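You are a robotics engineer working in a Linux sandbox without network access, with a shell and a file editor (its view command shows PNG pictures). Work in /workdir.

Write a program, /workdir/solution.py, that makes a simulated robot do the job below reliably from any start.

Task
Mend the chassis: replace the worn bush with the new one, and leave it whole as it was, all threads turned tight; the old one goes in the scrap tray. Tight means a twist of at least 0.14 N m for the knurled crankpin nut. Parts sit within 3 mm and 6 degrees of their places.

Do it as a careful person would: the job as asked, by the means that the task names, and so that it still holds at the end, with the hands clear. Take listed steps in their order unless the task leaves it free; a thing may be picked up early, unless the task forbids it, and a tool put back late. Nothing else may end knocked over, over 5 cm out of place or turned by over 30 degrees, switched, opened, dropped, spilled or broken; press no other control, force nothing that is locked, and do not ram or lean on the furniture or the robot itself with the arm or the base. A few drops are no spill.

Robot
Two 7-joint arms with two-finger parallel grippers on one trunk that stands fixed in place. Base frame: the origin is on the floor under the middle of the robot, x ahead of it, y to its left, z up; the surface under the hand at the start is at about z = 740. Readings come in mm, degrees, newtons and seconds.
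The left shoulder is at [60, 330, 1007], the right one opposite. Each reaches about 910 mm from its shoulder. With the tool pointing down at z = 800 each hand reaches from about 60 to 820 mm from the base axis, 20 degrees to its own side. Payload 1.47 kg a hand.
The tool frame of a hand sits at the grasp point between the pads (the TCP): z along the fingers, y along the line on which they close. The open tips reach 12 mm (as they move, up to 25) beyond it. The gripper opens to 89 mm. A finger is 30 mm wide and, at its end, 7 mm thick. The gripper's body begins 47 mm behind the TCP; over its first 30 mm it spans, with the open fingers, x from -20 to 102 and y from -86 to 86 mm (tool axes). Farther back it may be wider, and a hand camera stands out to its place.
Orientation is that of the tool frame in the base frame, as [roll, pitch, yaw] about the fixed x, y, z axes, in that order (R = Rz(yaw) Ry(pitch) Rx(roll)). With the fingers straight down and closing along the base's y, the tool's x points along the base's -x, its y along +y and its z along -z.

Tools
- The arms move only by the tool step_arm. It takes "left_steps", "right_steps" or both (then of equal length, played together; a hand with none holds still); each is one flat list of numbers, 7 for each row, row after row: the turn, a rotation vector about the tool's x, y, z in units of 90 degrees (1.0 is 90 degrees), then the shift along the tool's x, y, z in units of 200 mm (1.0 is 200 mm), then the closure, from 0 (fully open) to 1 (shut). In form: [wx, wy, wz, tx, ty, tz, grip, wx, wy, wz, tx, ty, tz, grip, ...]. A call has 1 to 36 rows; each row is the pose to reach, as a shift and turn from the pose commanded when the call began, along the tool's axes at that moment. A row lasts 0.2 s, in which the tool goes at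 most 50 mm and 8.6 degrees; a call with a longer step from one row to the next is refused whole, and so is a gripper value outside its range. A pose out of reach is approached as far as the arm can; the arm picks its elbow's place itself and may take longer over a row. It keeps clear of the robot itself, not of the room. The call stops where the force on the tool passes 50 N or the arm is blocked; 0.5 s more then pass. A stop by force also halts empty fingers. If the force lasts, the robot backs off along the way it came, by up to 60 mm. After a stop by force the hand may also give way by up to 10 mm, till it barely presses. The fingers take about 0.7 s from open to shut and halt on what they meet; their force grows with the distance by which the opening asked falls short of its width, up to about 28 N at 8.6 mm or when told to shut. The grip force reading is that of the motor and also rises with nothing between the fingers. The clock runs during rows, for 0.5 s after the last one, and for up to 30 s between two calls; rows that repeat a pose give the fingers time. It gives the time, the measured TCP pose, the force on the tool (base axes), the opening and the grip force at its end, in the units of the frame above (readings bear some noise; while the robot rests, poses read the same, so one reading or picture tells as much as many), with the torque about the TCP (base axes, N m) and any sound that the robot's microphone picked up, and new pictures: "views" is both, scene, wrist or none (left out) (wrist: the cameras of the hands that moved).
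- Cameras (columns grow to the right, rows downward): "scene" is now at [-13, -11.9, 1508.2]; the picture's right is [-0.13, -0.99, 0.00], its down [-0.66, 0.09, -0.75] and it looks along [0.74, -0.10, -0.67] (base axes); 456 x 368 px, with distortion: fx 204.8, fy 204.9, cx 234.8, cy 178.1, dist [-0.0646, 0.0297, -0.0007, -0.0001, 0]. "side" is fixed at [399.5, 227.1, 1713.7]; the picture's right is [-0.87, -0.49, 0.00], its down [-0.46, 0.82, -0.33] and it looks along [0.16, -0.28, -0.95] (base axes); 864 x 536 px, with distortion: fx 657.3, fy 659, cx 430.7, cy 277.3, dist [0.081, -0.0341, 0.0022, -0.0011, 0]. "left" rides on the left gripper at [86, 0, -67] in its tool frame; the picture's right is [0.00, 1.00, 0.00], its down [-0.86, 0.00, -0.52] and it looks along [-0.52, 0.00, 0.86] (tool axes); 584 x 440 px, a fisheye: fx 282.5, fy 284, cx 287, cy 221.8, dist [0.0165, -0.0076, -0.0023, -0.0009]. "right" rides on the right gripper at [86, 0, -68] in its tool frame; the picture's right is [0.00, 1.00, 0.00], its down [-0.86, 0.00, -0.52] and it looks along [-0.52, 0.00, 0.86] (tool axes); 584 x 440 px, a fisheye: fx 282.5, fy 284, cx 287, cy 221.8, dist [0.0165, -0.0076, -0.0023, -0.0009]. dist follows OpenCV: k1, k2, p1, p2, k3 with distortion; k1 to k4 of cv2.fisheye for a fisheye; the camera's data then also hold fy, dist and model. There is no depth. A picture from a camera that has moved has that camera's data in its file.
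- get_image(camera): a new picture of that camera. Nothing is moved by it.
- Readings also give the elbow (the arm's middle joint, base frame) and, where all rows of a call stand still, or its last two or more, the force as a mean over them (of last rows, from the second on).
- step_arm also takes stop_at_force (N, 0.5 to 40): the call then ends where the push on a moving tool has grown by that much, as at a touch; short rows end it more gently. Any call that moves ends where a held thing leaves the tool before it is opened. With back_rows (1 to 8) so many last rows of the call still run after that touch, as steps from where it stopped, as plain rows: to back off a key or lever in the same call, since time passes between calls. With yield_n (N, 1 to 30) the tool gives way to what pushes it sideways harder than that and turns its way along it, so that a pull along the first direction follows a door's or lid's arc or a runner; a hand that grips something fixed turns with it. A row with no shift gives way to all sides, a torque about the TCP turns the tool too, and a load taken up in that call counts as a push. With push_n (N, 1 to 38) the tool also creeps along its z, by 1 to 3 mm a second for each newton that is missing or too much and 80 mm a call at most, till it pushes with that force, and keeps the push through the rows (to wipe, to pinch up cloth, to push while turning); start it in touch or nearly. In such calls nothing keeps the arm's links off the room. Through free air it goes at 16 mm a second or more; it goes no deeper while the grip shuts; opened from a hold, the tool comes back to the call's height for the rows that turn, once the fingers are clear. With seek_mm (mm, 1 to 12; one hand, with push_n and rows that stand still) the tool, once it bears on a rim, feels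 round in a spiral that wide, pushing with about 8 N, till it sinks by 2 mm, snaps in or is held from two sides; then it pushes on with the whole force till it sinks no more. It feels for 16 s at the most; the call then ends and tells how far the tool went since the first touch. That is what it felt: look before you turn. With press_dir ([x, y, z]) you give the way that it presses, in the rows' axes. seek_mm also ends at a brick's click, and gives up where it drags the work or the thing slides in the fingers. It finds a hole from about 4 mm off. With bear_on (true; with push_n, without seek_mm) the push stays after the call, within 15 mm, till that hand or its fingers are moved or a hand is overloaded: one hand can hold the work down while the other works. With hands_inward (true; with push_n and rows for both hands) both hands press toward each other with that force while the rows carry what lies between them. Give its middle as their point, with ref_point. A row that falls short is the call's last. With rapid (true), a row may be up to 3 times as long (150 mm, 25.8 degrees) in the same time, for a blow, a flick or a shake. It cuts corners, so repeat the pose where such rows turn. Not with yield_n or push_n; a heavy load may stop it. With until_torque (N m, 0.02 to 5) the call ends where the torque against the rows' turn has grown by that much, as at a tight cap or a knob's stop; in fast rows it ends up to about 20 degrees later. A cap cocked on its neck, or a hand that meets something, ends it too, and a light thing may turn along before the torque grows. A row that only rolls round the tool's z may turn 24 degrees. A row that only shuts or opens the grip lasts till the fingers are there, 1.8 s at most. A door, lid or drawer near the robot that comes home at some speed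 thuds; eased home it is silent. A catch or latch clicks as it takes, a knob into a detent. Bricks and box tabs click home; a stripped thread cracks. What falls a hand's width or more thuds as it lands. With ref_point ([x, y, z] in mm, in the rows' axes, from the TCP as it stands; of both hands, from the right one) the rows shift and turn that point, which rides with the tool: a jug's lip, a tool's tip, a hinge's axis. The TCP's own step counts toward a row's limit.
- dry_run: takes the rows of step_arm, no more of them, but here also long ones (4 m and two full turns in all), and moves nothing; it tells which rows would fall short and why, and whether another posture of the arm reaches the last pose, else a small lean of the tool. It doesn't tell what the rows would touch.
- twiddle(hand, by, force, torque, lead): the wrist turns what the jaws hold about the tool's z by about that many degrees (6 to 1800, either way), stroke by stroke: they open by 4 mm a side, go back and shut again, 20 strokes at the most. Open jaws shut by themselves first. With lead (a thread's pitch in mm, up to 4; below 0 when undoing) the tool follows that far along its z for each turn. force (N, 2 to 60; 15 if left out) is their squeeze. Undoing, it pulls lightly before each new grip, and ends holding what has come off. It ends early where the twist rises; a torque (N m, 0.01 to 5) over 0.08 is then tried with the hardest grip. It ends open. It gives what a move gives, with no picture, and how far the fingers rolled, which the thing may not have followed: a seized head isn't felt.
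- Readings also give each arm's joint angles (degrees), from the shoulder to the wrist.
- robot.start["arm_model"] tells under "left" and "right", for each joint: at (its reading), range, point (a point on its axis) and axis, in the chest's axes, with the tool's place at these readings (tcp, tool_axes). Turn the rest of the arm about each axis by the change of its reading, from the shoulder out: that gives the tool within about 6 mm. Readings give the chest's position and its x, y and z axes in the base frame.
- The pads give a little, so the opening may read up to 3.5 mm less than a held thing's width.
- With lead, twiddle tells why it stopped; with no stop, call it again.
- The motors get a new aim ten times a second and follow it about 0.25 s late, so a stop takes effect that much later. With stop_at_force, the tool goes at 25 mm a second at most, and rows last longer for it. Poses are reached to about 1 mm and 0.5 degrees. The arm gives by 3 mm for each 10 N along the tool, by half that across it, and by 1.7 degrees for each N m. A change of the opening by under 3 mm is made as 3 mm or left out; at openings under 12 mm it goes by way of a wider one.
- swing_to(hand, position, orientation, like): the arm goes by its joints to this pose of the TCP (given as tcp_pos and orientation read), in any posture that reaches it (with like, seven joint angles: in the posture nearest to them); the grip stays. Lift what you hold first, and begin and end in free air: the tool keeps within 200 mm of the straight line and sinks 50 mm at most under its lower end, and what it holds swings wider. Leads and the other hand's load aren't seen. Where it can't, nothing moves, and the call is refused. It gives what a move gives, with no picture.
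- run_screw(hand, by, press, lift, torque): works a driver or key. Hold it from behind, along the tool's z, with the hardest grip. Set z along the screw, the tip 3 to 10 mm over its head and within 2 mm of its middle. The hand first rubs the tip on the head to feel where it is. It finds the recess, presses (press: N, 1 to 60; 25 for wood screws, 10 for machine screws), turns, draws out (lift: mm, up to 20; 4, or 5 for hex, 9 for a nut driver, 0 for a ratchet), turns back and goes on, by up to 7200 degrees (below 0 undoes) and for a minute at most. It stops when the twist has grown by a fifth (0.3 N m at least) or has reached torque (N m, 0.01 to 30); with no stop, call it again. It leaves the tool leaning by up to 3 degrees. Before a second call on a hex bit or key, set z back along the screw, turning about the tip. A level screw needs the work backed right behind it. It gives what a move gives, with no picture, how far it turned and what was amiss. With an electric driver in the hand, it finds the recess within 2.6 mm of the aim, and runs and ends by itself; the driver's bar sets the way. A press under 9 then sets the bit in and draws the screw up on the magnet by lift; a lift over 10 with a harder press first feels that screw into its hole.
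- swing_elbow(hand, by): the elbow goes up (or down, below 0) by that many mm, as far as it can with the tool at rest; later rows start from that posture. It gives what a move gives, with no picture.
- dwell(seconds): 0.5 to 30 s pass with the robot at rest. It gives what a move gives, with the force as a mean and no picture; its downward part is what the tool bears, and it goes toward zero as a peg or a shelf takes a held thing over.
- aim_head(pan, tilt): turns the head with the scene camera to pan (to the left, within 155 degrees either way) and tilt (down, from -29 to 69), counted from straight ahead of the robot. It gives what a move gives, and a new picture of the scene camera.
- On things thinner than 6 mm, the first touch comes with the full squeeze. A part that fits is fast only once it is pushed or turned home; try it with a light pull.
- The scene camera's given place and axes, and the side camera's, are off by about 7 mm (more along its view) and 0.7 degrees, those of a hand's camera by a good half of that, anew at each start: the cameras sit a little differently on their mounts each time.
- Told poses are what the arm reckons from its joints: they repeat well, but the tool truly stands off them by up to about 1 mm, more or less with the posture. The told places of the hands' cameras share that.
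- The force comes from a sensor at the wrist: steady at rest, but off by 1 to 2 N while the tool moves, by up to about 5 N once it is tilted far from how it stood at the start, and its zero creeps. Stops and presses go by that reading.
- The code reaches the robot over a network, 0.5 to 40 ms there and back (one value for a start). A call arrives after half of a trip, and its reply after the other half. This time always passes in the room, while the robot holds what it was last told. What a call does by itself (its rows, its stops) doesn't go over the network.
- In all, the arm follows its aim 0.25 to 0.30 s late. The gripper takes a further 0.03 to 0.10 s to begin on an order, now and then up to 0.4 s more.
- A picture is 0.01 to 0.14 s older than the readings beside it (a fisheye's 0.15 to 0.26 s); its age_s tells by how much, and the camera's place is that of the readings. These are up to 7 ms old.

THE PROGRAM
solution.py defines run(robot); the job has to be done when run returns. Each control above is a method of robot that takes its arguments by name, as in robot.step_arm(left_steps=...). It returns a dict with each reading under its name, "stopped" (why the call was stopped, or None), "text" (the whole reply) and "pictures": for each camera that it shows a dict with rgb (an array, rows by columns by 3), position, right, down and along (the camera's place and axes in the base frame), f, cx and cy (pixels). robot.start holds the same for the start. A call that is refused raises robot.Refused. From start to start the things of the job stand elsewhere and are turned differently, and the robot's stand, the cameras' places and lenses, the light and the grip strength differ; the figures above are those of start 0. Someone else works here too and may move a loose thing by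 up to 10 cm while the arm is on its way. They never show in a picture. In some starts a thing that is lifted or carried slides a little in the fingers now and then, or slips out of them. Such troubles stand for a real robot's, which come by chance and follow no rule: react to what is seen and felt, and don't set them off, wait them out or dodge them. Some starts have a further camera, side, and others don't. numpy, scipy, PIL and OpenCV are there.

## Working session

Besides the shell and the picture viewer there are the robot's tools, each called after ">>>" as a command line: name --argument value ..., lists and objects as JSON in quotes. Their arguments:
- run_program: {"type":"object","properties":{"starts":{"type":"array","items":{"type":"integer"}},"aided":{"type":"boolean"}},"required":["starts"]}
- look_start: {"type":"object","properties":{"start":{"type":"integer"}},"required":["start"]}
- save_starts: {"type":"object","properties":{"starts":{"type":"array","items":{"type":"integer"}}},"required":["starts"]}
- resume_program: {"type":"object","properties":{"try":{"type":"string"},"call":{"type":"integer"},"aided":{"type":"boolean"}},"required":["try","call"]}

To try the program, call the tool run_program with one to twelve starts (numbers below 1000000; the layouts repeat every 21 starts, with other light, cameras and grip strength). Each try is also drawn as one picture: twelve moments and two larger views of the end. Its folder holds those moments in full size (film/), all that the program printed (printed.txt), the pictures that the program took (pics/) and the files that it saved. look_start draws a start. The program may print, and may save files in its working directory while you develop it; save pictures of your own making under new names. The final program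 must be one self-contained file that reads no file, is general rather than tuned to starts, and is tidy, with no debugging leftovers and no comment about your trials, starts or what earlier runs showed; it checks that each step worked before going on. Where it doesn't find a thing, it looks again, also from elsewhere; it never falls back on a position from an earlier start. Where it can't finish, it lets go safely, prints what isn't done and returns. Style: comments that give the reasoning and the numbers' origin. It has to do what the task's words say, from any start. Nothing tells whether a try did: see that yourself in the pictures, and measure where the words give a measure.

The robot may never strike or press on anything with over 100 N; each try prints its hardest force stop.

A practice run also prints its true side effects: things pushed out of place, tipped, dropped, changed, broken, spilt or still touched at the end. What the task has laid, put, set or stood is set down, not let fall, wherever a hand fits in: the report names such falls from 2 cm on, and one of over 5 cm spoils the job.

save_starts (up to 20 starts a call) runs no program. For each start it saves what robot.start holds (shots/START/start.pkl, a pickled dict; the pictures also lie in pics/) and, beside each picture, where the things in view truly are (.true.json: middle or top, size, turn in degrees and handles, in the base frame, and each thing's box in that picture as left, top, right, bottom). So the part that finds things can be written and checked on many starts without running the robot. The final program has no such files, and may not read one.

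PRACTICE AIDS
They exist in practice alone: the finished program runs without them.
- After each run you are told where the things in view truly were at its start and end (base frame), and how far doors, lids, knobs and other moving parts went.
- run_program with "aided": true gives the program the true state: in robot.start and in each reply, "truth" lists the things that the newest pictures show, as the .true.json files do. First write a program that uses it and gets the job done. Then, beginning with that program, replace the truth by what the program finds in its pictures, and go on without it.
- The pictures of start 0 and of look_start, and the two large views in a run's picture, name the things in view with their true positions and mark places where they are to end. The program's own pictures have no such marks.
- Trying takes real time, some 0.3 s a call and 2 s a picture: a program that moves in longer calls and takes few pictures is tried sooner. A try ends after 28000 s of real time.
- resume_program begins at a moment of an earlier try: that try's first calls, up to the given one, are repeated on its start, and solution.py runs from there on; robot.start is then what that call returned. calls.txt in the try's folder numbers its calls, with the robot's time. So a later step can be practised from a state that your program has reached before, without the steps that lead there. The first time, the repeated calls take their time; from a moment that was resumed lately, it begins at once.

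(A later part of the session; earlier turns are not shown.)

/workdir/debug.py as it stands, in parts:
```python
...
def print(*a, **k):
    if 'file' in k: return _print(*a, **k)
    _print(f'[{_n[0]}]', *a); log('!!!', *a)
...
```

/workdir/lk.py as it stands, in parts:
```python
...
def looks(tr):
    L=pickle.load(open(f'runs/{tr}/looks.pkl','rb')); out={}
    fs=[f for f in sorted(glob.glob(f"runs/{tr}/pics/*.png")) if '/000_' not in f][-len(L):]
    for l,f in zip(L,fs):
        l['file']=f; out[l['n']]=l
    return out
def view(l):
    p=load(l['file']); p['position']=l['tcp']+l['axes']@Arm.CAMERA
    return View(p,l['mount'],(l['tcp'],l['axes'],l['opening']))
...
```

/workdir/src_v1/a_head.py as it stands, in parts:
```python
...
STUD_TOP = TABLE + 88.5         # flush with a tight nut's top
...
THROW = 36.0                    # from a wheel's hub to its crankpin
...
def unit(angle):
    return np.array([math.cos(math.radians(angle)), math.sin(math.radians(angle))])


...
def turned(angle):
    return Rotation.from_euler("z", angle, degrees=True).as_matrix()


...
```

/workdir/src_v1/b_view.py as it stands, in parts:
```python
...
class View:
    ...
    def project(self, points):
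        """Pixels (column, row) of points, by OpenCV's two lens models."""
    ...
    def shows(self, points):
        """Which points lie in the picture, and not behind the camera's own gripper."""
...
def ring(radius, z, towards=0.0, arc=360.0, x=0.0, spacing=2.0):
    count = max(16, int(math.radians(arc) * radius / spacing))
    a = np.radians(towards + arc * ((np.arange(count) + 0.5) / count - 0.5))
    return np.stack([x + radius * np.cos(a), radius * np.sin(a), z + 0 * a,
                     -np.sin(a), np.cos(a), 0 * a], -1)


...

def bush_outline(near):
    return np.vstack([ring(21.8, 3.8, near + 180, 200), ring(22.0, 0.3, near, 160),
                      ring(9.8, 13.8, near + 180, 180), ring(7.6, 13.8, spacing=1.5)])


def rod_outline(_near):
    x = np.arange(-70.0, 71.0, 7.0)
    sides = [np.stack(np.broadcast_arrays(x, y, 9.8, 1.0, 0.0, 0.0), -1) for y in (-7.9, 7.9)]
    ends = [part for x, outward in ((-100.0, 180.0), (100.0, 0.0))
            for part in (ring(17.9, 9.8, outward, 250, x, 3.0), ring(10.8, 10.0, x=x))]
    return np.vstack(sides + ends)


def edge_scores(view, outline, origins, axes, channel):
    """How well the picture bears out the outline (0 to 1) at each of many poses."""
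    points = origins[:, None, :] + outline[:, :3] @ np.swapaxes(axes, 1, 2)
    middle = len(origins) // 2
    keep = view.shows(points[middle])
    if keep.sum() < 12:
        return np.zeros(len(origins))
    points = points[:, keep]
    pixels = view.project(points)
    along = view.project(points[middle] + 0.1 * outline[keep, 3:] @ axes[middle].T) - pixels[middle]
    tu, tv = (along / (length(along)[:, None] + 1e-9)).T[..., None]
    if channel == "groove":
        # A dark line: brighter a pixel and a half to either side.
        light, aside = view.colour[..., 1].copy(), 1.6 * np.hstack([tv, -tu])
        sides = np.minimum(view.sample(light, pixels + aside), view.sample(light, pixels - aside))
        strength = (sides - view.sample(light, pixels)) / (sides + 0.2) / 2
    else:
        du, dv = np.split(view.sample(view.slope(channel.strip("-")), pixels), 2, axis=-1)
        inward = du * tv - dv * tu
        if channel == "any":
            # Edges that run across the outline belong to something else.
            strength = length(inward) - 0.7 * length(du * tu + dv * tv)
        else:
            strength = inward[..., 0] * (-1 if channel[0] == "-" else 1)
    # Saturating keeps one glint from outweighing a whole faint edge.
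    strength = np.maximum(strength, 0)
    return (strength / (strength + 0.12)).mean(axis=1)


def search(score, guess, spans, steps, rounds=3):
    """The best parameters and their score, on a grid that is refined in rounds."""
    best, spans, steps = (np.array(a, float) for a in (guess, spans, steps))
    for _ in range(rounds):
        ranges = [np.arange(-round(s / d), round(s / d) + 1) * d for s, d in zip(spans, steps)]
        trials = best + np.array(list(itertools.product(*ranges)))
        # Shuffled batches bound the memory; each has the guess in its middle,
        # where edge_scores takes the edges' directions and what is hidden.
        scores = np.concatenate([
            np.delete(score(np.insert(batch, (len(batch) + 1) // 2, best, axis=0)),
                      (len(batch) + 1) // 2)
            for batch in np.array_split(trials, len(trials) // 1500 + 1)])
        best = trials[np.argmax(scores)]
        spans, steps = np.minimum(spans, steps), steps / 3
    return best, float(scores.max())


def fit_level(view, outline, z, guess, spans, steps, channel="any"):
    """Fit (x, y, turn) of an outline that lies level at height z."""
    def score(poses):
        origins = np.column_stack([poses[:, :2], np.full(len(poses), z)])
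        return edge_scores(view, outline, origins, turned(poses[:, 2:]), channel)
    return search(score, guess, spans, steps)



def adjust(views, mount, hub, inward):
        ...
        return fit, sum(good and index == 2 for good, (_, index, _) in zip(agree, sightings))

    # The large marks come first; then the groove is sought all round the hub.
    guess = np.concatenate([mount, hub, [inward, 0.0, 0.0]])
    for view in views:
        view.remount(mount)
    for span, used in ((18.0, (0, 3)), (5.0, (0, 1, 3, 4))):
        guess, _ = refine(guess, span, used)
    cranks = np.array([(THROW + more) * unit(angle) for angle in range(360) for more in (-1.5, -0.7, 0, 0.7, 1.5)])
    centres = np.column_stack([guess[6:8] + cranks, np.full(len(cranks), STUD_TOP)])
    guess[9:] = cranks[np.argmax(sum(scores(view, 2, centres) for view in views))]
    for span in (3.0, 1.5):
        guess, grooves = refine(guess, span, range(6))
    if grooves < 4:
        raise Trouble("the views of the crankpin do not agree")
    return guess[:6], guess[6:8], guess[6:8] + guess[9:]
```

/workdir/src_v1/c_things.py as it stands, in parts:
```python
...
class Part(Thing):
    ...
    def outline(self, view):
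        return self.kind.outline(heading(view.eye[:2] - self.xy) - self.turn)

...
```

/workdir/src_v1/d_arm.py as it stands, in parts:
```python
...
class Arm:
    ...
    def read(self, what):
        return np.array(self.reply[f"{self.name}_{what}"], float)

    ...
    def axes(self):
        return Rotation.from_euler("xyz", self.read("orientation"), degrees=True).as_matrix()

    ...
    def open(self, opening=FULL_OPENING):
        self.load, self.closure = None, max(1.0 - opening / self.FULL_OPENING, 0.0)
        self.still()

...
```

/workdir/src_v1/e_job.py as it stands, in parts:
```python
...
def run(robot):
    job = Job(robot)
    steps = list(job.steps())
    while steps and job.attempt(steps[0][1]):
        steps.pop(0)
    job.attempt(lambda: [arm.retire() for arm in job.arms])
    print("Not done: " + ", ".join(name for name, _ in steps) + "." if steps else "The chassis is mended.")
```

```bash
cd /workdir && cat src/e_job.py; cat debug.py; cat x1.py
```

```text
# ---------------------------------------------------------------- the job

class Job:
    """The steps of the job.  Each one can be begun again after a Trouble."""

    # Places (x, y to the hand's own side, z) from which a hand overlooks the table.
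    LOOKOUTS = [(560, 130, 1020), (420, 300, 1000), (580, 290, 1000), (400, 0, 1000)]

    def __init__(self, robot):
        self.arms = [Arm(robot, "left"), Arm(robot, "right")]
        self.chassis = Thing("chassis", "green", CHASSIS)
        self.pins = [Thing("crankpin", "steel", [(0, 0, 0, 8, 89)]) for _ in range(2)]
        self.tray = Thing("scrap tray", "red", TRAY)
        self.nuts = [Part(side + " nut", "steel", NUT) for side in ("left", "right")]
        self.rod = Part("rod", "steel", ROD)
        self.new = Part("new bush", "brass", BUSH)
        self.worn = Part("worn bush", "dark", BUSH)
        self.sound = Part("sound bush", "brass", BUSH)
        self.loose = [self.tray, self.rod, self.new, self.worn, self.sound, *self.nuts]

    def others(self, *left_out):
        held = [arm.load for arm in self.arms]
        return [thing for thing in (self.chassis, *self.pins, *self.loose)
                if thing.xy is not None and thing not in (*left_out, *held)]

    def nearest_arm(self, xy):
        return max(self.arms, key=lambda arm: arm.spare_reach(xy))

    def travel(self, arm, xy, yaw=None, z=CARRY):
        """Take the hand over everything to xy, with the other arm out of its way."""
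        for other in self.arms:
            if other is not arm:
                other.retire()
        # The upper arm's roll is zero with the elbow straight up.
        if abs(arm.read("joint angles")[2]) > 65.0 and not arm.load:
            arm.retire()
        if arm.tcp[2] < CARRY - 15.0:
            arm.go(at(arm.tcp, CARRY))
        place = arm.toward(np.array(xy, float), z)
        arm.go(place, arm.yaw_at(place) if yaw is None else yaw)

    # ------------------------------------------------------------ finding

    def lookouts(self, first):
        for x, y, z in self.LOOKOUTS:
            for arm in sorted(self.arms, key=lambda arm: arm is not first):
                self.travel(arm, (x, y * arm.side), z=z)
                arm.open()
                yield arm.look()

    def spot(self, view, thing, anywhere=False):
        """Look for a loose thing by colour and plan; True if its place was renewed."""
        # Near its last place means as far as someone may have moved it.
        centre, half = ((540.0, 0.0), (280.0, 560.0)) if anywhere else (thing.xy, thing.radius + 125.0)
        points = grid(centre, half, 2.5, TABLE + thing.height * 0.6)
        tint = view.tint(thing.colour, points)
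        for other in self.others(thing):
            if other is self.chassis or other.on_pin or other.colour == thing.colour:
                tint = tint * ~other.hides(view, points)
        share, xy, turn = thing.match(view, points, tint)
        if share < 0.5:
            return False
        thing.xy, thing.turn, thing.z = xy, turn, TABLE
        return True

    def hunt(self, thing):
        first = self.arms[0] if thing.xy is None else self.nearest_arm(thing.xy)
        if not any(self.spot(view, thing, anywhere=True) for view in self.lookouts(first)):
            raise Trouble(f"the {thing.name} is nowhere to be seen")

    def survey(self):
        """Find the chassis, the new bush and the tray to within a centimetre."""
        for arm in self.arms:
            arm.retire()
        self.chassis.xy = self.new.xy = self.tray.xy = None
        for view in self.lookouts(self.arms[0]):
            if self.chassis.xy is None and not self.find_chassis(view):
                continue
            if all([thing.xy is not None or self.spot(view, thing, anywhere=True)
                    for thing in (self.new, self.tray)]):
                return
        raise Trouble("the chassis, the new bush and the tray are not all to be seen")

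    def find_chassis(self, view):
        wheels = Thing("wheels", "green", WHEELS)
        wheels.turn = 90.0      # so that the turn found points to the robot's left
        points = grid((600.0, 0.0), (260.0, 520.0), 4.0, WHEEL_TOP)
        share, xy, turn = wheels.match(view, points, view.tint("green", points))
        rims = np.vstack([ring(GREEN_RADIUS, 0.0, x=x, spacing=5.0) for x in (-100.0, 100.0)])
        (*xy, turn), score = fit_level(view, rims, WHEEL_TOP, [*xy, turn], (12, 12, 5), (2, 2, 1), "green")
        # One wheel alone has a share of 0.36, and both in full view twice that.
        if share > 0.45 and score > 0.2:
            self.chassis.xy, self.chassis.turn = np.array(xy), turn
        return self.chassis.xy is not None

    def calibrate(self):
        """Measure each crankpin with the hand that will work on it."""
        chassis, found = self.chassis, []
        wheels = [(chassis.xy - WHEELBASE / 2 * unit(inward), inward)
                  for inward in (chassis.turn + 180.0, chassis.turn)]
        for nut, (hub, inward) in zip(self.nuts, wheels):
            nut.arm = self.nearest_arm(hub)
            found.append(self.circle(nut.arm, hub, inward))
        for arm in self.arms:
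            if all(nut.arm is not arm for nut in self.nuts):
                self.circle(arm, *max(wheels, key=lambda wheel: arm.spare_reach(wheel[0])))
        hubs, pins = np.swapaxes(found, 0, 1)
        if abs(length(pins[0] - pins[1]) - WHEELBASE) > 3.0:
            raise Trouble("the crankpins as measured are not a rod's length apart")
        chassis.xy, chassis.turn = hubs.mean(axis=0), heading(pins[0] - pins[1])
        self.rod.home, self.rod.home_turn = pins.mean(axis=0), chassis.turn
        self.rod.arm = self.nearest_arm(self.rod.home)
        self.rod.seat()
        for pin, nut, place in zip(self.pins, self.nuts, pins):
            pin.xy = nut.home = place
            nut.seat()

    def circle(self, arm, hub, inward):
        """Fit the camera's mount to views from all sides; returns (hub, crankpin).

        A wrong mount shifts the wheel to opposite sides in opposite views, and
        differently at different heights, which tells the two apart.
        """
        # On the near side of the hub the camera swings clear of what stands behind.
        centre = hub - [THROW, 0.0]
        self.travel(arm, centre + 80.0 * unit(inward), z=950.0)
        arm.open()
        views = [arm.look()]
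        self.travel(arm, centre, z=865.0)
        views.append(arm.look())
        for _ in range(3):
            arm.roll(90.0 * arm.side)
            views.append(arm.look())
        arm.go(arm.toward(centre - [50.0, 0.0], 920.0))
        views.append(arm.look())
        arm.roll(-270.0 * arm.side)
        arm.mount, hub, pin = adjust(views, arm.mount, hub, inward)
        return hub, pin

    def tell_bushes_apart(self):
        """With the rod off: the worn bush is the dark one, the other is still brass."""
        brass = []
        for nut in self.nuts:
            self.travel(nut.arm, nut.home)
            nut.arm.open()
            flange = ring(17.0, 4.0)[:, :3] + at(nut.home, SEAT)
            brass.append(nut.arm.look().tint("brass", flange).mean())
        if abs(brass[0] - brass[1]) < 0.25:
            raise Trouble("the two bushes look alike")
        duller, brighter = (self.nuts[index] for index in np.argsort(brass))
        for bush, nut in ((self.worn, duller), (self.new, duller), (self.sound, brighter)):
            bush.home, bush.arm = nut.home, nut.arm
        self.worn.seat()
        self.sound.seat()

    # ------------------------------------------------------------ handling

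    def clearance(self, part, xy, z, yaw, *left_out):
        """The least gap between other things and the gripper, on the part at xy, z."""
        points = gripper_points(part.kind.width + 14.0) @ turned(yaw).T + at(xy, z + part.kind.grasp)
        # The leaflet stands as little as 70 mm behind the hubs.
        behind = self.chassis.xy[0] + 70.0 - points[:, 0].max()
        return min(behind, *(thing.gap(points).min() for thing in self.others(part, *left_out)))

    def grasp_yaw(self, arm, part, xy, z, *left_out):
        """The yaw with room for the gripper that has the camera most toward the robot."""
        if part.round:
            yaws = [arm.yaw_at(xy, wind) for wind in range(35, 306, 10)]
        else:
            yaws = arm.yaws_along(xy, part.turn)
        if part.on_pin:
            return yaws[0]
        return max(yaws, key=lambda yaw: min(self.clearance(part, xy, z, yaw, *left_out), 12.0))

    def take(self, arm, part):
        """Close the fingers on the part, where it is seen to lie now."""
        yaw = self.grasp_yaw(arm, part, part.xy, part.z)
        self.travel(arm, part.xy, yaw)
        arm.open(part.kind.width + 14.0)
        if not part.on_pin:
            if not self.spot(arm.look(), part):
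                self.hunt(part)
                raise Trouble(f"the {part.name} was no longer in its place")
            if arm.spare_reach(part.xy) < -10.0:
                raise Trouble(f"the {part.name} has left the {arm.name} hand's reach")
            yaw = self.grasp_yaw(arm, part, part.xy, part.z)
            if length(part.xy - arm.tcp[:2]) > 8.0 or abs(yaw - arm.yaw) > 10.0:
                arm.go(at(part.xy, CARRY), yaw)
            # At this height the tips still clear the tray's rim.
            arm.go(at(part.xy, part.z + part.kind.grasp + 35.0), yaw)
        if not (part.on_pin and part.round and arm is part.arm):
            turn = part.turn
            if part.measure(arm.look(), 8.0) < 0.2:
                raise Trouble(f"the {part.name} does not show under the fingers")
            yaw += part.turn - turn
        arm.go(at(part.xy, arm.tcp[2]), yaw)
        z = part.z + part.kind.grasp
        if arm.feel_to(z, step=4.0) and arm.tcp[2] > z + 1.5:
            raise Trouble(f"the fingers met something over the {part.name}")
        arm.shut()
        if abs(arm.opening - part.kind.width) > 2.0:
            raise Trouble(f"the fingers closed to {arm.opening:.0f} mm on the {part.name}")
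        arm.load, arm.grasp = part, arm.tcp[2] - part.z

    def lift(self, arm, part):
        if part.on_pin:
            # 10 N is well over the rod's weight, and well under what the pads hold.
            if arm.feel_to(STUD_TOP + arm.grasp + 6.0, force=10.0, step=3.0):
                raise Trouble(f"the {part.name} sticks on its pin")
            part.on_pin = False
        else:
            # A part may lie with its edge under a wheel; it is drawn out first.
            ways = [unit(angle) for angle in range(0, 360, 15)]
            gaps = [self.chassis.gap(at(part.xy + 12.0 * way, TABLE + 40.0)) for way in ways]
            if part.round and max(gaps) < part.radius + 16.0:
                arm.go(arm.tcp + [0.0, 0.0, 3.0])
                arm.go(arm.tcp + at(15.0 * ways[np.argmax(gaps)], 0.0))
        arm.go(at(arm.tcp, CARRY))

    def set_down(self, arm, part, floor):
        """Lower the part until it bears, and only then let go."""
        z = floor + arm.grasp
        arm.go(at(arm.tcp, z + 18.0))
        if not arm.feel_to(z - 8.0) or arm.tcp[2] > z + 9.0:
            arm.go(at(arm.tcp, CARRY))
            raise Trouble(f"the {part.name} came to bear at the wrong height")
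        arm.open(part.kind.width + 14.0)
        part.xy, part.z = arm.tcp[:2], floor
        arm.go(at(arm.tcp, CARRY))

    def free_place(self, part, near, arms):
        """A place on the table, near a given one, with room around the part."""
        places = grid((450.0, 50.0), (100.0, 340.0), 20.0, TABLE).reshape(-1, 3)
        places = places[np.min([arm.spare_reach(places[:, :2]) for arm in arms], axis=0) > 30.0]
        spine = np.linspace(-1, 1, 9)[:, None] * at(unit(part.turn), 0.0) * part.boxes[0, 1]
        room = np.min([thing.gap(places[:, None] + spine).min(axis=1)
                       for thing in self.others(part)], axis=0)
        # 90 mm from its middle leave room for the gripper at any yaw.
        return places[np.argmax(4.0 * np.minimum(room, 90.0) - length(places[:, :2] - near))][:2]

    def park(self, arm, part, *also_for):
        """Put the held part down on a free place that these arms reach."""
        # A nut goes to its own side, so that the two are not mixed up.
        near = part.home + 0.6 * (part.home - self.rod.home) * (part in self.nuts)
        if also_for:
            near = np.array([near[0], 0.0])
        for _ in range(3):
            place = self.free_place(part, near, (arm, *also_for))
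            self.travel(arm, place, self.grasp_yaw(arm, part, place, TABLE) if part.round else arm.yaw)
            view = arm.look()
            for thing in self.others(self.chassis, *self.pins):
                if thing.z == TABLE and view.shows(at(thing.xy, TABLE)):
                    self.spot(view, thing)
            if length(self.free_place(part, near, (arm, *also_for)) - place) < 45.0:
                break
        self.set_down(arm, part, TABLE)

    def fetch(self, part, goal, arms):
        """Lift the part with one of these arms that also reaches the goal."""
        arm = max(arms, key=lambda arm: min(arm.spare_reach(goal), arm.spare_reach(part.xy)))
        if min(arm.spare_reach(goal), arm.spare_reach(part.xy)) < -10.0:
            # No hand reaches both, so the part changes hands on the table.
            arm, helper = max(arms, key=lambda arm: arm.spare_reach(goal)), self.nearest_arm(part.xy)
            self.take(helper, part)
            self.lift(helper, part)
            self.park(helper, part, arm)
        self.take(arm, part)
        self.lift(arm, part)
        return arm

    def put_on_pin(self, part, floor):
        """Carry the part to its home and slide it down until it rests at floor."""
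        arm = self.fetch(part, part.home, [part.arm])
        # The pads hold the rod square to the tool, more truly than a picture shows.
        # It goes back the same way round.
        yaw = arm.yaw_at(part.home) if part.round else min(
            arm.yaws_along(part.home, part.home_turn),
            key=lambda yaw: abs(wrap(yaw - arm.yaw + part.turn - part.home_turn)))
        self.travel(arm, part.home, yaw)
        part.xy, part.turn, part.z = arm.tcp[:2], part.home_turn, arm.tcp[2] - arm.grasp
        if part.measure(arm.look(), 4.0) < 0.2:
            raise Trouble(f"the {part.name} has shifted in the fingers")
        arm.go(at(arm.tcp[:2] + part.home - part.xy, STUD_TOP + arm.grasp + 5.0), yaw)
        z = floor + arm.grasp
        for _ in range(3):
            arm.feel_to(z - 8.0, force=6.0)
            if arm.tcp[2] < z + 2.0:
                arm.open(part.kind.width + 12.0)
                part.seat()
                return arm
            arm.still(8, push_n=8.0, seek_mm=4.0)
        raise Trouble(f"the {part.name} does not slide on to its pin")

    def check_seated(self, arm, part):
        self.travel(arm, part.home, None if part.round else arm.yaw)
        arm.open(60.0)
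        height, score = part.height_on_pin(arm.look())
        if score < 0.2 or height > 2.0:
            raise Trouble(f"the {part.name} is not seen on its seat")

    # ------------------------------------------------------------ threads

    def stroke(self, arm, way, **options):
        """Turn the nut through the wrist's whole range: way 1 undoes, -1 tightens.

        Returns how far it turned, and why it stopped short, if it did.
        """
        begin, end = arm.roll_range()[::way]
        arm.regrip(begin - arm.yaw, NUT.width + 10.0)
        if abs(arm.opening - NUT.width) > 2.0:
            raise Trouble("the nut is not between the fingers")
        begin = arm.yaw
        stopped = arm.roll(end - begin, PITCH * (end - begin) / 360.0, **options)
        return abs(arm.yaw - begin), stopped

    def remove_nut(self, nut):
        arm = nut.arm
        if nut.on_pin:
            self.take(arm, nut)
            arm.load = None
            # The thread is 6 turns long; a light pull tells when the nut is free.
            turns, bottom = 0.0, arm.tcp[2]
            while True:
                turns += self.stroke(arm, 1)[0] / 360.0
                if turns < 6.1:
                    continue
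                if not arm.feel_to(STUD_TOP + NUT.grasp + 3.0, force=6.0, step=1.5):
                    break
                if turns > 13.0:
                    raise Trouble(f"the {nut.name} does not come off")
                arm.open(NUT.width + 10.0)
                arm.feel_to(bottom + 6.0 * PITCH)
            arm.load, nut.on_pin = nut, False
            arm.go(at(arm.tcp, CARRY))
            self.park(arm, nut)

    def fit_nut(self, nut):
        arm = nut.arm
        if nut.on_pin:
            self.travel(arm, nut.home)
            arm.open(NUT.width + 12.0)
        else:
            self.put_on_pin(nut, THREAD_TOP)
        # With the fingers open the hand takes up its place on the stud's axis.
        arm.go(at(nut.home, THREAD_TOP + NUT.grasp - 1.0))
        for _ in range(10):
            if self.stroke(arm, -1, until_torque=0.1)[1] and self.tighten(arm):
                arm.open(NUT.width + 12.0)
                return self.check_seated(arm, nut)
            if arm.tcp[2] < SHOULDER + NUT.grasp - 2.0:
                arm.open(NUT.width + 10.0)
                arm.go(at(nut.home, SHOULDER + NUT.grasp))
        raise Trouble(f"the {nut.name} does not get tight")

    def tighten(self, arm):
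        """Turn on in small steps; True once the wrist bears enough twist."""
        arm.open(NUT.width + 10.0)
        arm.roll(np.mean(arm.roll_range()) + 50.0 - arm.yaw, hold=1)
        idle = arm.read("moment")[2]
        arm.shut()
        twists = []
        # The twist grows by about 0.006 N m a degree once the nut bears.
        for _ in range(20):
            arm.roll(-4.0, hold=2)
            twists.append(arm.read("moment")[2] - idle)
            if np.mean(twists[-2:]) >= TIGHT and len(twists) > 1:
                return True
        # Weak pads slip before that, at a twist which is then enough or not.
        return np.mean(twists[-5:]) >= TIGHT_ENOUGH

    # ------------------------------------------------------------ steps

    def remove_rod(self):
        rod = self.rod
        if rod.on_pin:
            self.take(rod.arm, rod)
            self.lift(rod.arm, rod)
            self.park(rod.arm, rod)

    def scrap_worn_bush(self):
        tray, worn = self.tray, self.worn
        arm = self.fetch(worn, tray.xy, self.arms)
        for _ in range(3):
            aimed = tray.xy
            self.travel(arm, aimed, self.grasp_yaw(arm, worn, aimed, TRAY_FLOOR, tray))
            if not self.spot(arm.look(), tray):
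                break
            if length(tray.xy - arm.tcp[:2]) < 12.0:
                return self.set_down(arm, worn, TRAY_FLOOR)
        self.park(arm, worn)
        self.hunt(tray)
        raise Trouble("the tray was no longer in its place")

    def fit(self, part):
        arm = self.put_on_pin(part, part.kind.seat)
        self.check_seated(arm, part)

    def steps(self):
        yield "finding the things", self.survey
        yield "measuring the chassis", self.calibrate
        for nut in self.nuts:
            yield f"taking off the {nut.name}", lambda nut=nut: self.remove_nut(nut)
        yield "taking off the rod", self.remove_rod
        yield "picking out the worn bush", self.tell_bushes_apart
        yield "putting the worn bush in the tray", self.scrap_worn_bush
        yield "fitting the new bush", lambda: self.fit(self.new)
        yield "fitting the rod", lambda: self.fit(self.rod)
        for nut in self.nuts:
            yield f"tightening the {nut.name}", lambda nut=nut: self.fit_nut(nut)

    def let_go(self):
        """Put down what is held, or open where it is borne, and rise."""
        for arm in self.arms:
            part = arm.load
            if part and not part.on_pin:
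                self.park(arm, part)
            elif arm.tcp[2] < CARRY - 5.0:
                arm.open(max(arm.opening + 4.0, 38.0))
                arm.go(at(arm.tcp, CARRY))

    def attempt(self, step):
        """Run a step, again if need be; False if it is given up."""
        for _ in range(6):
            try:
                self.let_go()
                step()
                return True
            except Trouble as trouble:
                print(f"Trouble: {trouble}.")
        return False


def run(robot):
    job = Job(robot)
    steps = list(job.steps())
    while steps and job.attempt(steps[0][1]):
        steps.pop(0)
    job.attempt(lambda: [arm.retire() for arm in job.arms])
    print("Not done: " + ", ".join(name for name, _ in steps) + "." if steps else "The chassis is mended.")


# ================= development only
import pickle, time as _time
np.set_printoptions(suppress=True, linewidth=200, precision=1)
_log = open('log.txt', 'w'); _n = [0]; _looks = []; _truth = {}; _job = [None]; _t0 = _time.time()
def log(*a):
    print(*a, file=_log, flush=True)
def _fmt(t): return f"{t['name'][:9]}{[int(x) for x in t['centre']]}y{t['yaw']:.0f}t{t['tilt']}".replace(' ', '')
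_play = Arm.order
def play(self, control, **options):
    import sys
    f = sys._getframe(2); names = []; views = options.get('views', 'none')
    while f and f.f_code.co_name != 'attempt' and len(names) < 5:
        names.append(f.f_code.co_name); f = f.f_back
    _n[0] += 1
    try:
        return _play(self, control, **options)
    finally:
        r = self.reply
        log(f"{_n[0]} {r['time_s']:.0f}s {self.name[0]} {'<'.join(names[:3])} p={self.tcp} yaw={self.yaw:.0f} j7={self.read('joint angles')[6]:.0f} j3={self.read('joint angles')[2]:.0f} F={self.read('wrist_force')} Mz={self.read('moment')[2]:.2f} w={self.opening} g={self.read('gripper_force')} {(r['stopped'] or '')[:190]}")
        for l in r['text'].split('\n'):
            if not l.startswith(('left_','right_','chest','head pan','time_s','stopped in')) and 'joints allow' not in l and l.strip(): log('    |', l[:300])
        if views != 'none' and r.get('truth'):
            log('    T', *[_fmt(t) for t in r['truth'] if 'centre' in t and ('bush' in t['name'] or 'nut' in t['name'] or 'rod' in t['name'] or 'tray' in t['name'])])
Arm.order = play
_look = Arm.look
def look(self):
    v = _look(self); v.n = _n[0]
    _looks.append(dict(n=_n[0], arm=self.name, tcp=self.tcp, axes=self.axes, opening=self.opening, mount=self.mount, truth=self.reply.get('truth'), load=self.load and self.load.name, grasp=getattr(self, 'grasp', None)))
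    pickle.dump(_looks, open('looks.pkl', 'wb'))
    return v
Arm.look = look
def _trace(cls, name, after):
    old = getattr(cls, name)
    def new(self, *a, **k):
        r = old(self, *a, **k); log('   ', name, after(self, r, *a)); return r
    setattr(cls, name, new)
_trace(Thing, 'match', lambda s, r, *a: f"{s.name} share={r[0]:.2f} {r[1]} {r[2]:.0f}")
_trace(Part, 'measure', lambda s, r, *a: f"{s.name} score={r:.2f} {np.round(s.xy,2).tolist()} z={s.z:.1f} turn={s.turn:.2f}")
_trace(Part, 'height_on_pin', lambda s, r, *a: f"{s.name} h={r[0]:.1f} score={r[1]:.2f}")
_trace(Job, 'circle', lambda s, r, arm, *a: f"{arm.name} pin={np.round(r[1],2).tolist()} hub={r[0]} mount={np.round(arm.mount,2).tolist()}")
_trace(Job, 'find_chassis', lambda s, r, *a: f"{r} {s.chassis.xy} {s.chassis.turn:.1f}")
_print = print
def print(*a, **k):
    if 'file' in k: return _print(*a, **k)
    _print(f'[{_n[0]}]', *a); log('!!!', *a)
_run = run
def run(robot):
    _run(robot); _print('calls', _n[0], 'real', round(_time.time() - _t0))

def run(robot):
    job = Job(robot); a = job.arms[1]; a.closure = 1 - a.opening / 88.7
    def T(tag):
        r = robot.get_image(camera="right")
        _print(tag, a.tcp, a.read('wrist_force'), a.read('moment'), [(t['centre'], t['yaw'], t['tilt'], t['foot_top_z']) for t in r['truth'] if 'nut' in t['name'] and t['centre'][1] < 50])
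    T('start')
    a.go(np.array([659., -20, 849.6])); T('go')
    for i in range(4):
        job.stroke(a, -1, until_torque=0.1); T('stroke')
    _print(a.feel_to(870, force=6.0, step=1.5)); T('pull')
```

```bash
cd /workdir && cat lk.py dev.py t9.py lg.sh summ.py; ls runs | tail -20; ls runs/$(ls runs | tail -1)
```

```text
# helpers to load the looks of a try
from dev import *
def looks(tr):
    L=pickle.load(open(f'runs/{tr}/looks.pkl','rb')); out={}
    fs=[f for f in sorted(glob.glob(f"runs/{tr}/pics/*.png")) if '/000_' not in f][-len(L):]
    for l,f in zip(L,fs):
        l['file']=f; out[l['n']]=l
    return out
def view(l):
    p=load(l['file']); p['position']=l['tcp']+l['axes']@Arm.CAMERA
    return View(p,l['mount'],(l['tcp'],l['axes'],l['opening']))
def tr(l,name): return [t for t in (l['truth'] or []) if name in t['name'] and 'centre' in t]
def crop(v,p,half=40,sc=5,label=''):
    return overlay(v,[np.array([p],float)],half,sc,label=label)
import glob, json, pickle, sys
src=''.join(open(f).read() for f in sorted(glob.glob('/workdir/src/[a-z]_*.py')))
exec(compile(src,'solution','exec'))
from PIL import Image
def load(f):
    d=json.load(open(f.replace('.png','.json')))
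    d={k:(np.array(v) if isinstance(v,list) else v) for k,v in d.items()}
    d['rgb']=np.array(Image.open(f).convert('RGB')); return d
def hand_of(p,w,off=(86,0,-67.5)):
    A=np.array([p['right'],p['down'],p['along']]); T=np.array([[0,1,0],[-.857,0,-.516],[-.516,0,.857]])
    R=A.T@T; return (p['position']-R@np.array(off),R,w)
def hv(f,w=60,mount=np.zeros(6)):
    p=load(f); return View(p,mount,hand_of(p,w))
def overlay(v,ptss,half=45,sc=4,centre=None,label=''):
    uv=[v.project(p) for p in ptss]; c=np.round(np.vstack(uv).mean(0) if centre is None else centre).astype(int)
    M=np.array([[sc,0,(half-c[0])*sc],[0,sc,(half-c[1])*sc]],float)
    im=cv2.warpAffine(v.picture['rgb'],M,(2*half*sc,2*half*sc),flags=cv2.INTER_CUBIC)
    for u,p in zip(uv,ptss):
        for q,s in zip(u,v.shows(p)):
            q=M@np.r_[q,1]; cv2.circle(im,(int(round(q[0])),int(round(q[1]))),1,(0,255,255) if s else (255,0,0),-1)
    cv2.putText(im,label,(2,12),0,0.45,(255,255,0)); return im
def save(ims,n,f='/tmp/a.png'):
    h=max(i.shape[0] for i in ims); w=max(i.shape[1] for i in ims)
    W=np.zeros((h*((len(ims)+n-1)//n),w*n,3),np.uint8)
    for k,i in enumerate(ims): W[(k//n)*h:(k//n)*h+i.shape[0],(k%n)*w:(k%n)*w+i.shape[1]]=i
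    Image.fromarray(W).save(f)
from lk import *
import os
names={'rod':'rod','left nut':'nut','right nut':'nut','new bush':'new bush','worn bush':'worn bush'}
kinds={'rod':ROD,'nut':NUT,'new bush':BUSH,'worn bush':BUSH}
res=[]
for t in sorted(glob.glob('runs/015_*')):
    t=os.path.basename(t); L=looks(t)
    for n,l in L.items():
        if l['load'] and l['tcp'][0]>600 and l['load']!='worn bush':
            nm=names[l['load']]; kind=kinds[nm]
            ks=[k for k in tr(l,nm) if np.linalg.norm(np.array(k['centre'][:2])-l['tcp'][:2])<15]
            if not ks: continue
            k=max(ks,key=lambda k:k['centre'][2])
            d=l['axes'].T@(np.array(k['centre'])-l['tcp'])
            dz=d[2]+{'rod':5,'nut':6}.get(nm,7)-l['grasp']
            v=view(l); R=l['axes']@np.diag([-1.,1,-1])
            out=kind.outline(180.); o=l['tcp']-R[:,2]*l['grasp']
            def score(p): return edge_scores(v,out,o+p@R.T,np.broadcast_to(R,(len(p),3,3)),'any')
            a,sa=search(score,(0,0,-3),(0,0.8,5),(0.8,0.8,0.7))
            b,sb=search(score,(0,0,-3),(4,0.8,5),(0.8,0.8,0.7))
            res.append((nm,dz,-a[2],b[0],-b[2]))
            print(t[9:],n,nm[:5],f"true dz={dz:.1f} dx={-d[0]:.1f} | fixed dz={-a[2]:.1f} y={a[1]:.1f} s={sa:.2f} | free x={b[0]:.1f} dz={-b[2]:.1f} s={sb:.2f}")
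#!/bin/bash
# lg.sh try from to : compact log
awk -v a=$2 -v b=$3 '/^[0-9]+ /{n=$1} n>=a&&n<=b' runs/$1/log.txt | sed -E 's/stopped in row ([0-9]+) \([a-z]+ hand\): /STOP\1 /; s/the force on the tool changed.*/force/; s/ j7=[-0-9]+ j3=[-0-9]+//; s/ g=[0-9.]+//; s/\[ +/[/g; s/ +/ /g' | cut -c1-${4:-200}
import json,glob,pickle,sys
for s in sorted(int(x.split('/')[1]) for x in glob.glob('shots/*')):
    d=pickle.load(open(f'shots/{s}/start.pkl','rb'))
    seen={}
    for f in glob.glob(f'shots/{s}/pics/*.true.json'):
        for t in json.load(open(f))['things']:
            seen[t['name']]=t
    def g(n):
        t=seen.get(n)
        if not t: return None
        return [int(x) for x in t.get('centre',t.get('top'))]+[int(t['yaw'])]
    print(s,len(d['pictures']),'worn',g('worn bush'),'good',g('crankpin bush'),'new',g('new bush'),'tray',g('tray'),[ (k,seen[k]['size']) for k in seen if 'rod' in k], set(seen)-{'worn bush','crankpin bush','new bush','tray','scrap tray','short coupling rod','knurled crankpin nut'})
012_start3
012_start5
013_start13
014_start11
014_start13
014_start17
014_start5
015_start1
015_start10
015_start11
015_start13
015_start17
015_start18
015_start3
015_start4
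015_start5
015_start6
015_start7
015_start8
016_start11
calls.txt
film
film.png
log.txt
pics
printed.txt
solution.py
```

```bash
cd /workdir && python - <<'EOF'
import re
p='src/b_view.py'; s=open(p).read()
s=s.replace('''def bush_outline(near):''','''def nut_on_rim_outline(_near):
    """The upper edges of both faces; the nut's axis is its own x."""
    arc = ring(12.7, 0.0, 90.0, 200.0)[:, [2, 0, 1, 5, 3, 4]]
    return np.vstack([arc + [x, 0.0, 13.0, 0.0, 0.0, 0.0] for x in (-5.8, 5.8)])


def bush_outline(near):''')
s=s.replace('''def rod_outline(_near):''','''def bush_over_outline(near):
    return np.vstack([ring(21.8, 13.8, near + 180, 200), ring(22.0, 10.3, near, 160),
                      ring(7.6, 13.8, spacing=1.5)])


def rod_outline(_near):''')
s=s.replace('''        # Shuffled batches bound the memory; each has the guess in its middle,
        # where edge_scores takes the edges' directions and what is hidden.
        scores = np.concatenate([
            np.delete(score(np.insert(batch, (len(batch) + 1) // 2, best, axis=0)),
                      (len(batch) + 1) // 2)
            for batch in np.array_split(trials, len(trials) // 1500 + 1)])
''','''        # Batches bound the memory.  Each is led by the best guess so far.
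        scores = np.concatenate([score(np.vstack([best, batch]))[1:]
                                 for batch in np.array_split(trials, len(trials) // 1500 + 1)])
''')
s=s.replace('''    """How well the picture bears out the outline (0 to 1) at each of many poses."""
    points = origins[:, None, :] + outline[:, :3] @ np.swapaxes(axes, 1, 2)
    middle = len(origins) // 2
    keep = view.shows(points[middle])
''','''    """How well the picture bears out the outline (0 to 1) at each of many poses.

    The first pose tells which points are hidden, and how the edges run.
    """
    points = origins[:, None, :] + outline[:, :3] @ np.swapaxes(axes, 1, 2)
    keep = view.shows(points[0])
''')
s=s.replace("along = view.project(points[middle] + 0.1 * outline[keep, 3:] @ axes[middle].T) - pixels[middle]",
            "along = view.project(points[0] + 0.1 * outline[keep, 3:] @ axes[0].T) - pixels[0]")
s=s.replace('''def fit_level(view, outline, z, guess, spans, steps, channel="any"):
    """Fit (x, y, turn) of an outline that lies level at height z."""
    def score(poses):
        origins = np.column_stack([poses[:, :2], np.full(len(poses), z)])
        return edge_scores(view, outline, origins, turned(poses[:, 2:]), channel)
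    return search(score, guess, spans, steps)


''','''def fit_level(view, outline, origin, turn, spans, channel="any"):
    """Fit an outline that lies level; returns (origin, turn, score).

    spans bound the shifts along its own three axes, and its turn.
    """
    def place(changes):
        return origin + changes[..., :3] @ turned(turn).T

    def score(changes):
        return edge_scores(view, outline, place(changes), turned(turn + changes[:, 3:]), channel)
    # An edge is two or three pixels wide: about 1 mm in a close view.
    change, best = search(score, np.zeros(4), spans, np.maximum(np.divide(spans, 10.0), 0.7))
    return place(change), turn + change[3], best

''')
s=s.replace('''    cranks = np.array([(THROW + more) * unit(angle) for angle in range(360) for more in (-1.5, -0.7, 0, 0.7, 1.5)])
    centres = np.column_stack([guess[6:8] + cranks, np.full(len(cranks), STUD_TOP)])
''','''    cranks = np.array([(THROW + more) * unit(angle)
                       for angle in range(360) for more in (-1.5, -0.7, 0.0, 0.7, 1.5)])
    centres = np.column_stack([guess[6:8] + cranks, np.full(len(cranks), STUD_TOP)])
''')
open(p,'w').write(s)
EOF
grep -n "cranks" src/b_view.py; python - <<'EOF'
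import os
os.chdir('/workdir')
exec(open('lk.py').read())
L=looks('015_start1')
print([(n,l['arm'],l['tcp'].round().tolist()) for n,l in list(L.items())[:14]])
EOF
grep "circle" /workdir/runs/015_start1/log.txt | grep pin=
```

```text
257:    cranks = np.array([(THROW + more) * unit(angle)
259:    centres = np.column_stack([guess[6:8] + cranks, np.full(len(cranks), STUD_TOP)])
260:    guess[9:] = cranks[np.argmax(sum(scores(view, 2, centres) for view in views))]
[(5, 'left', [560.0, 129.0, 1019.0]), (8, 'left', [656.0, 48.0, 951.0]), (10, 'left', [656.0, 127.0, 865.0]), (12, 'left', [656.0, 127.0, 865.0]), (14, 'left', [656.0, 126.0, 865.0]), (16, 'left', [655.0, 127.0, 865.0]), (18, 'left', [606.0, 128.0, 920.0]), (24, 'right', [646.0, 3.0, 951.0]), (26, 'right', [655.0, -72.0, 864.0]), (28, 'right', [655.0, -72.0, 865.0]), (30, 'right', [655.0, -72.0, 865.0]), (32, 'right', [655.0, -72.0, 864.0]), (34, 'right', [605.0, -73.0, 920.0]), (61, 'left', [530.0, 90.0, 875.0])]
    circle left pin=[658.87, 129.84] hub=[695.1 129.6] mount=[0.84, 3.98, -1.15, 0.35, 0.1, 0.12]
    circle right pin=[658.98, -70.37] hub=[695.2 -70.2] mount=[-0.36, -2.55, -1.39, -0.18, 0.33, -0.19]
```

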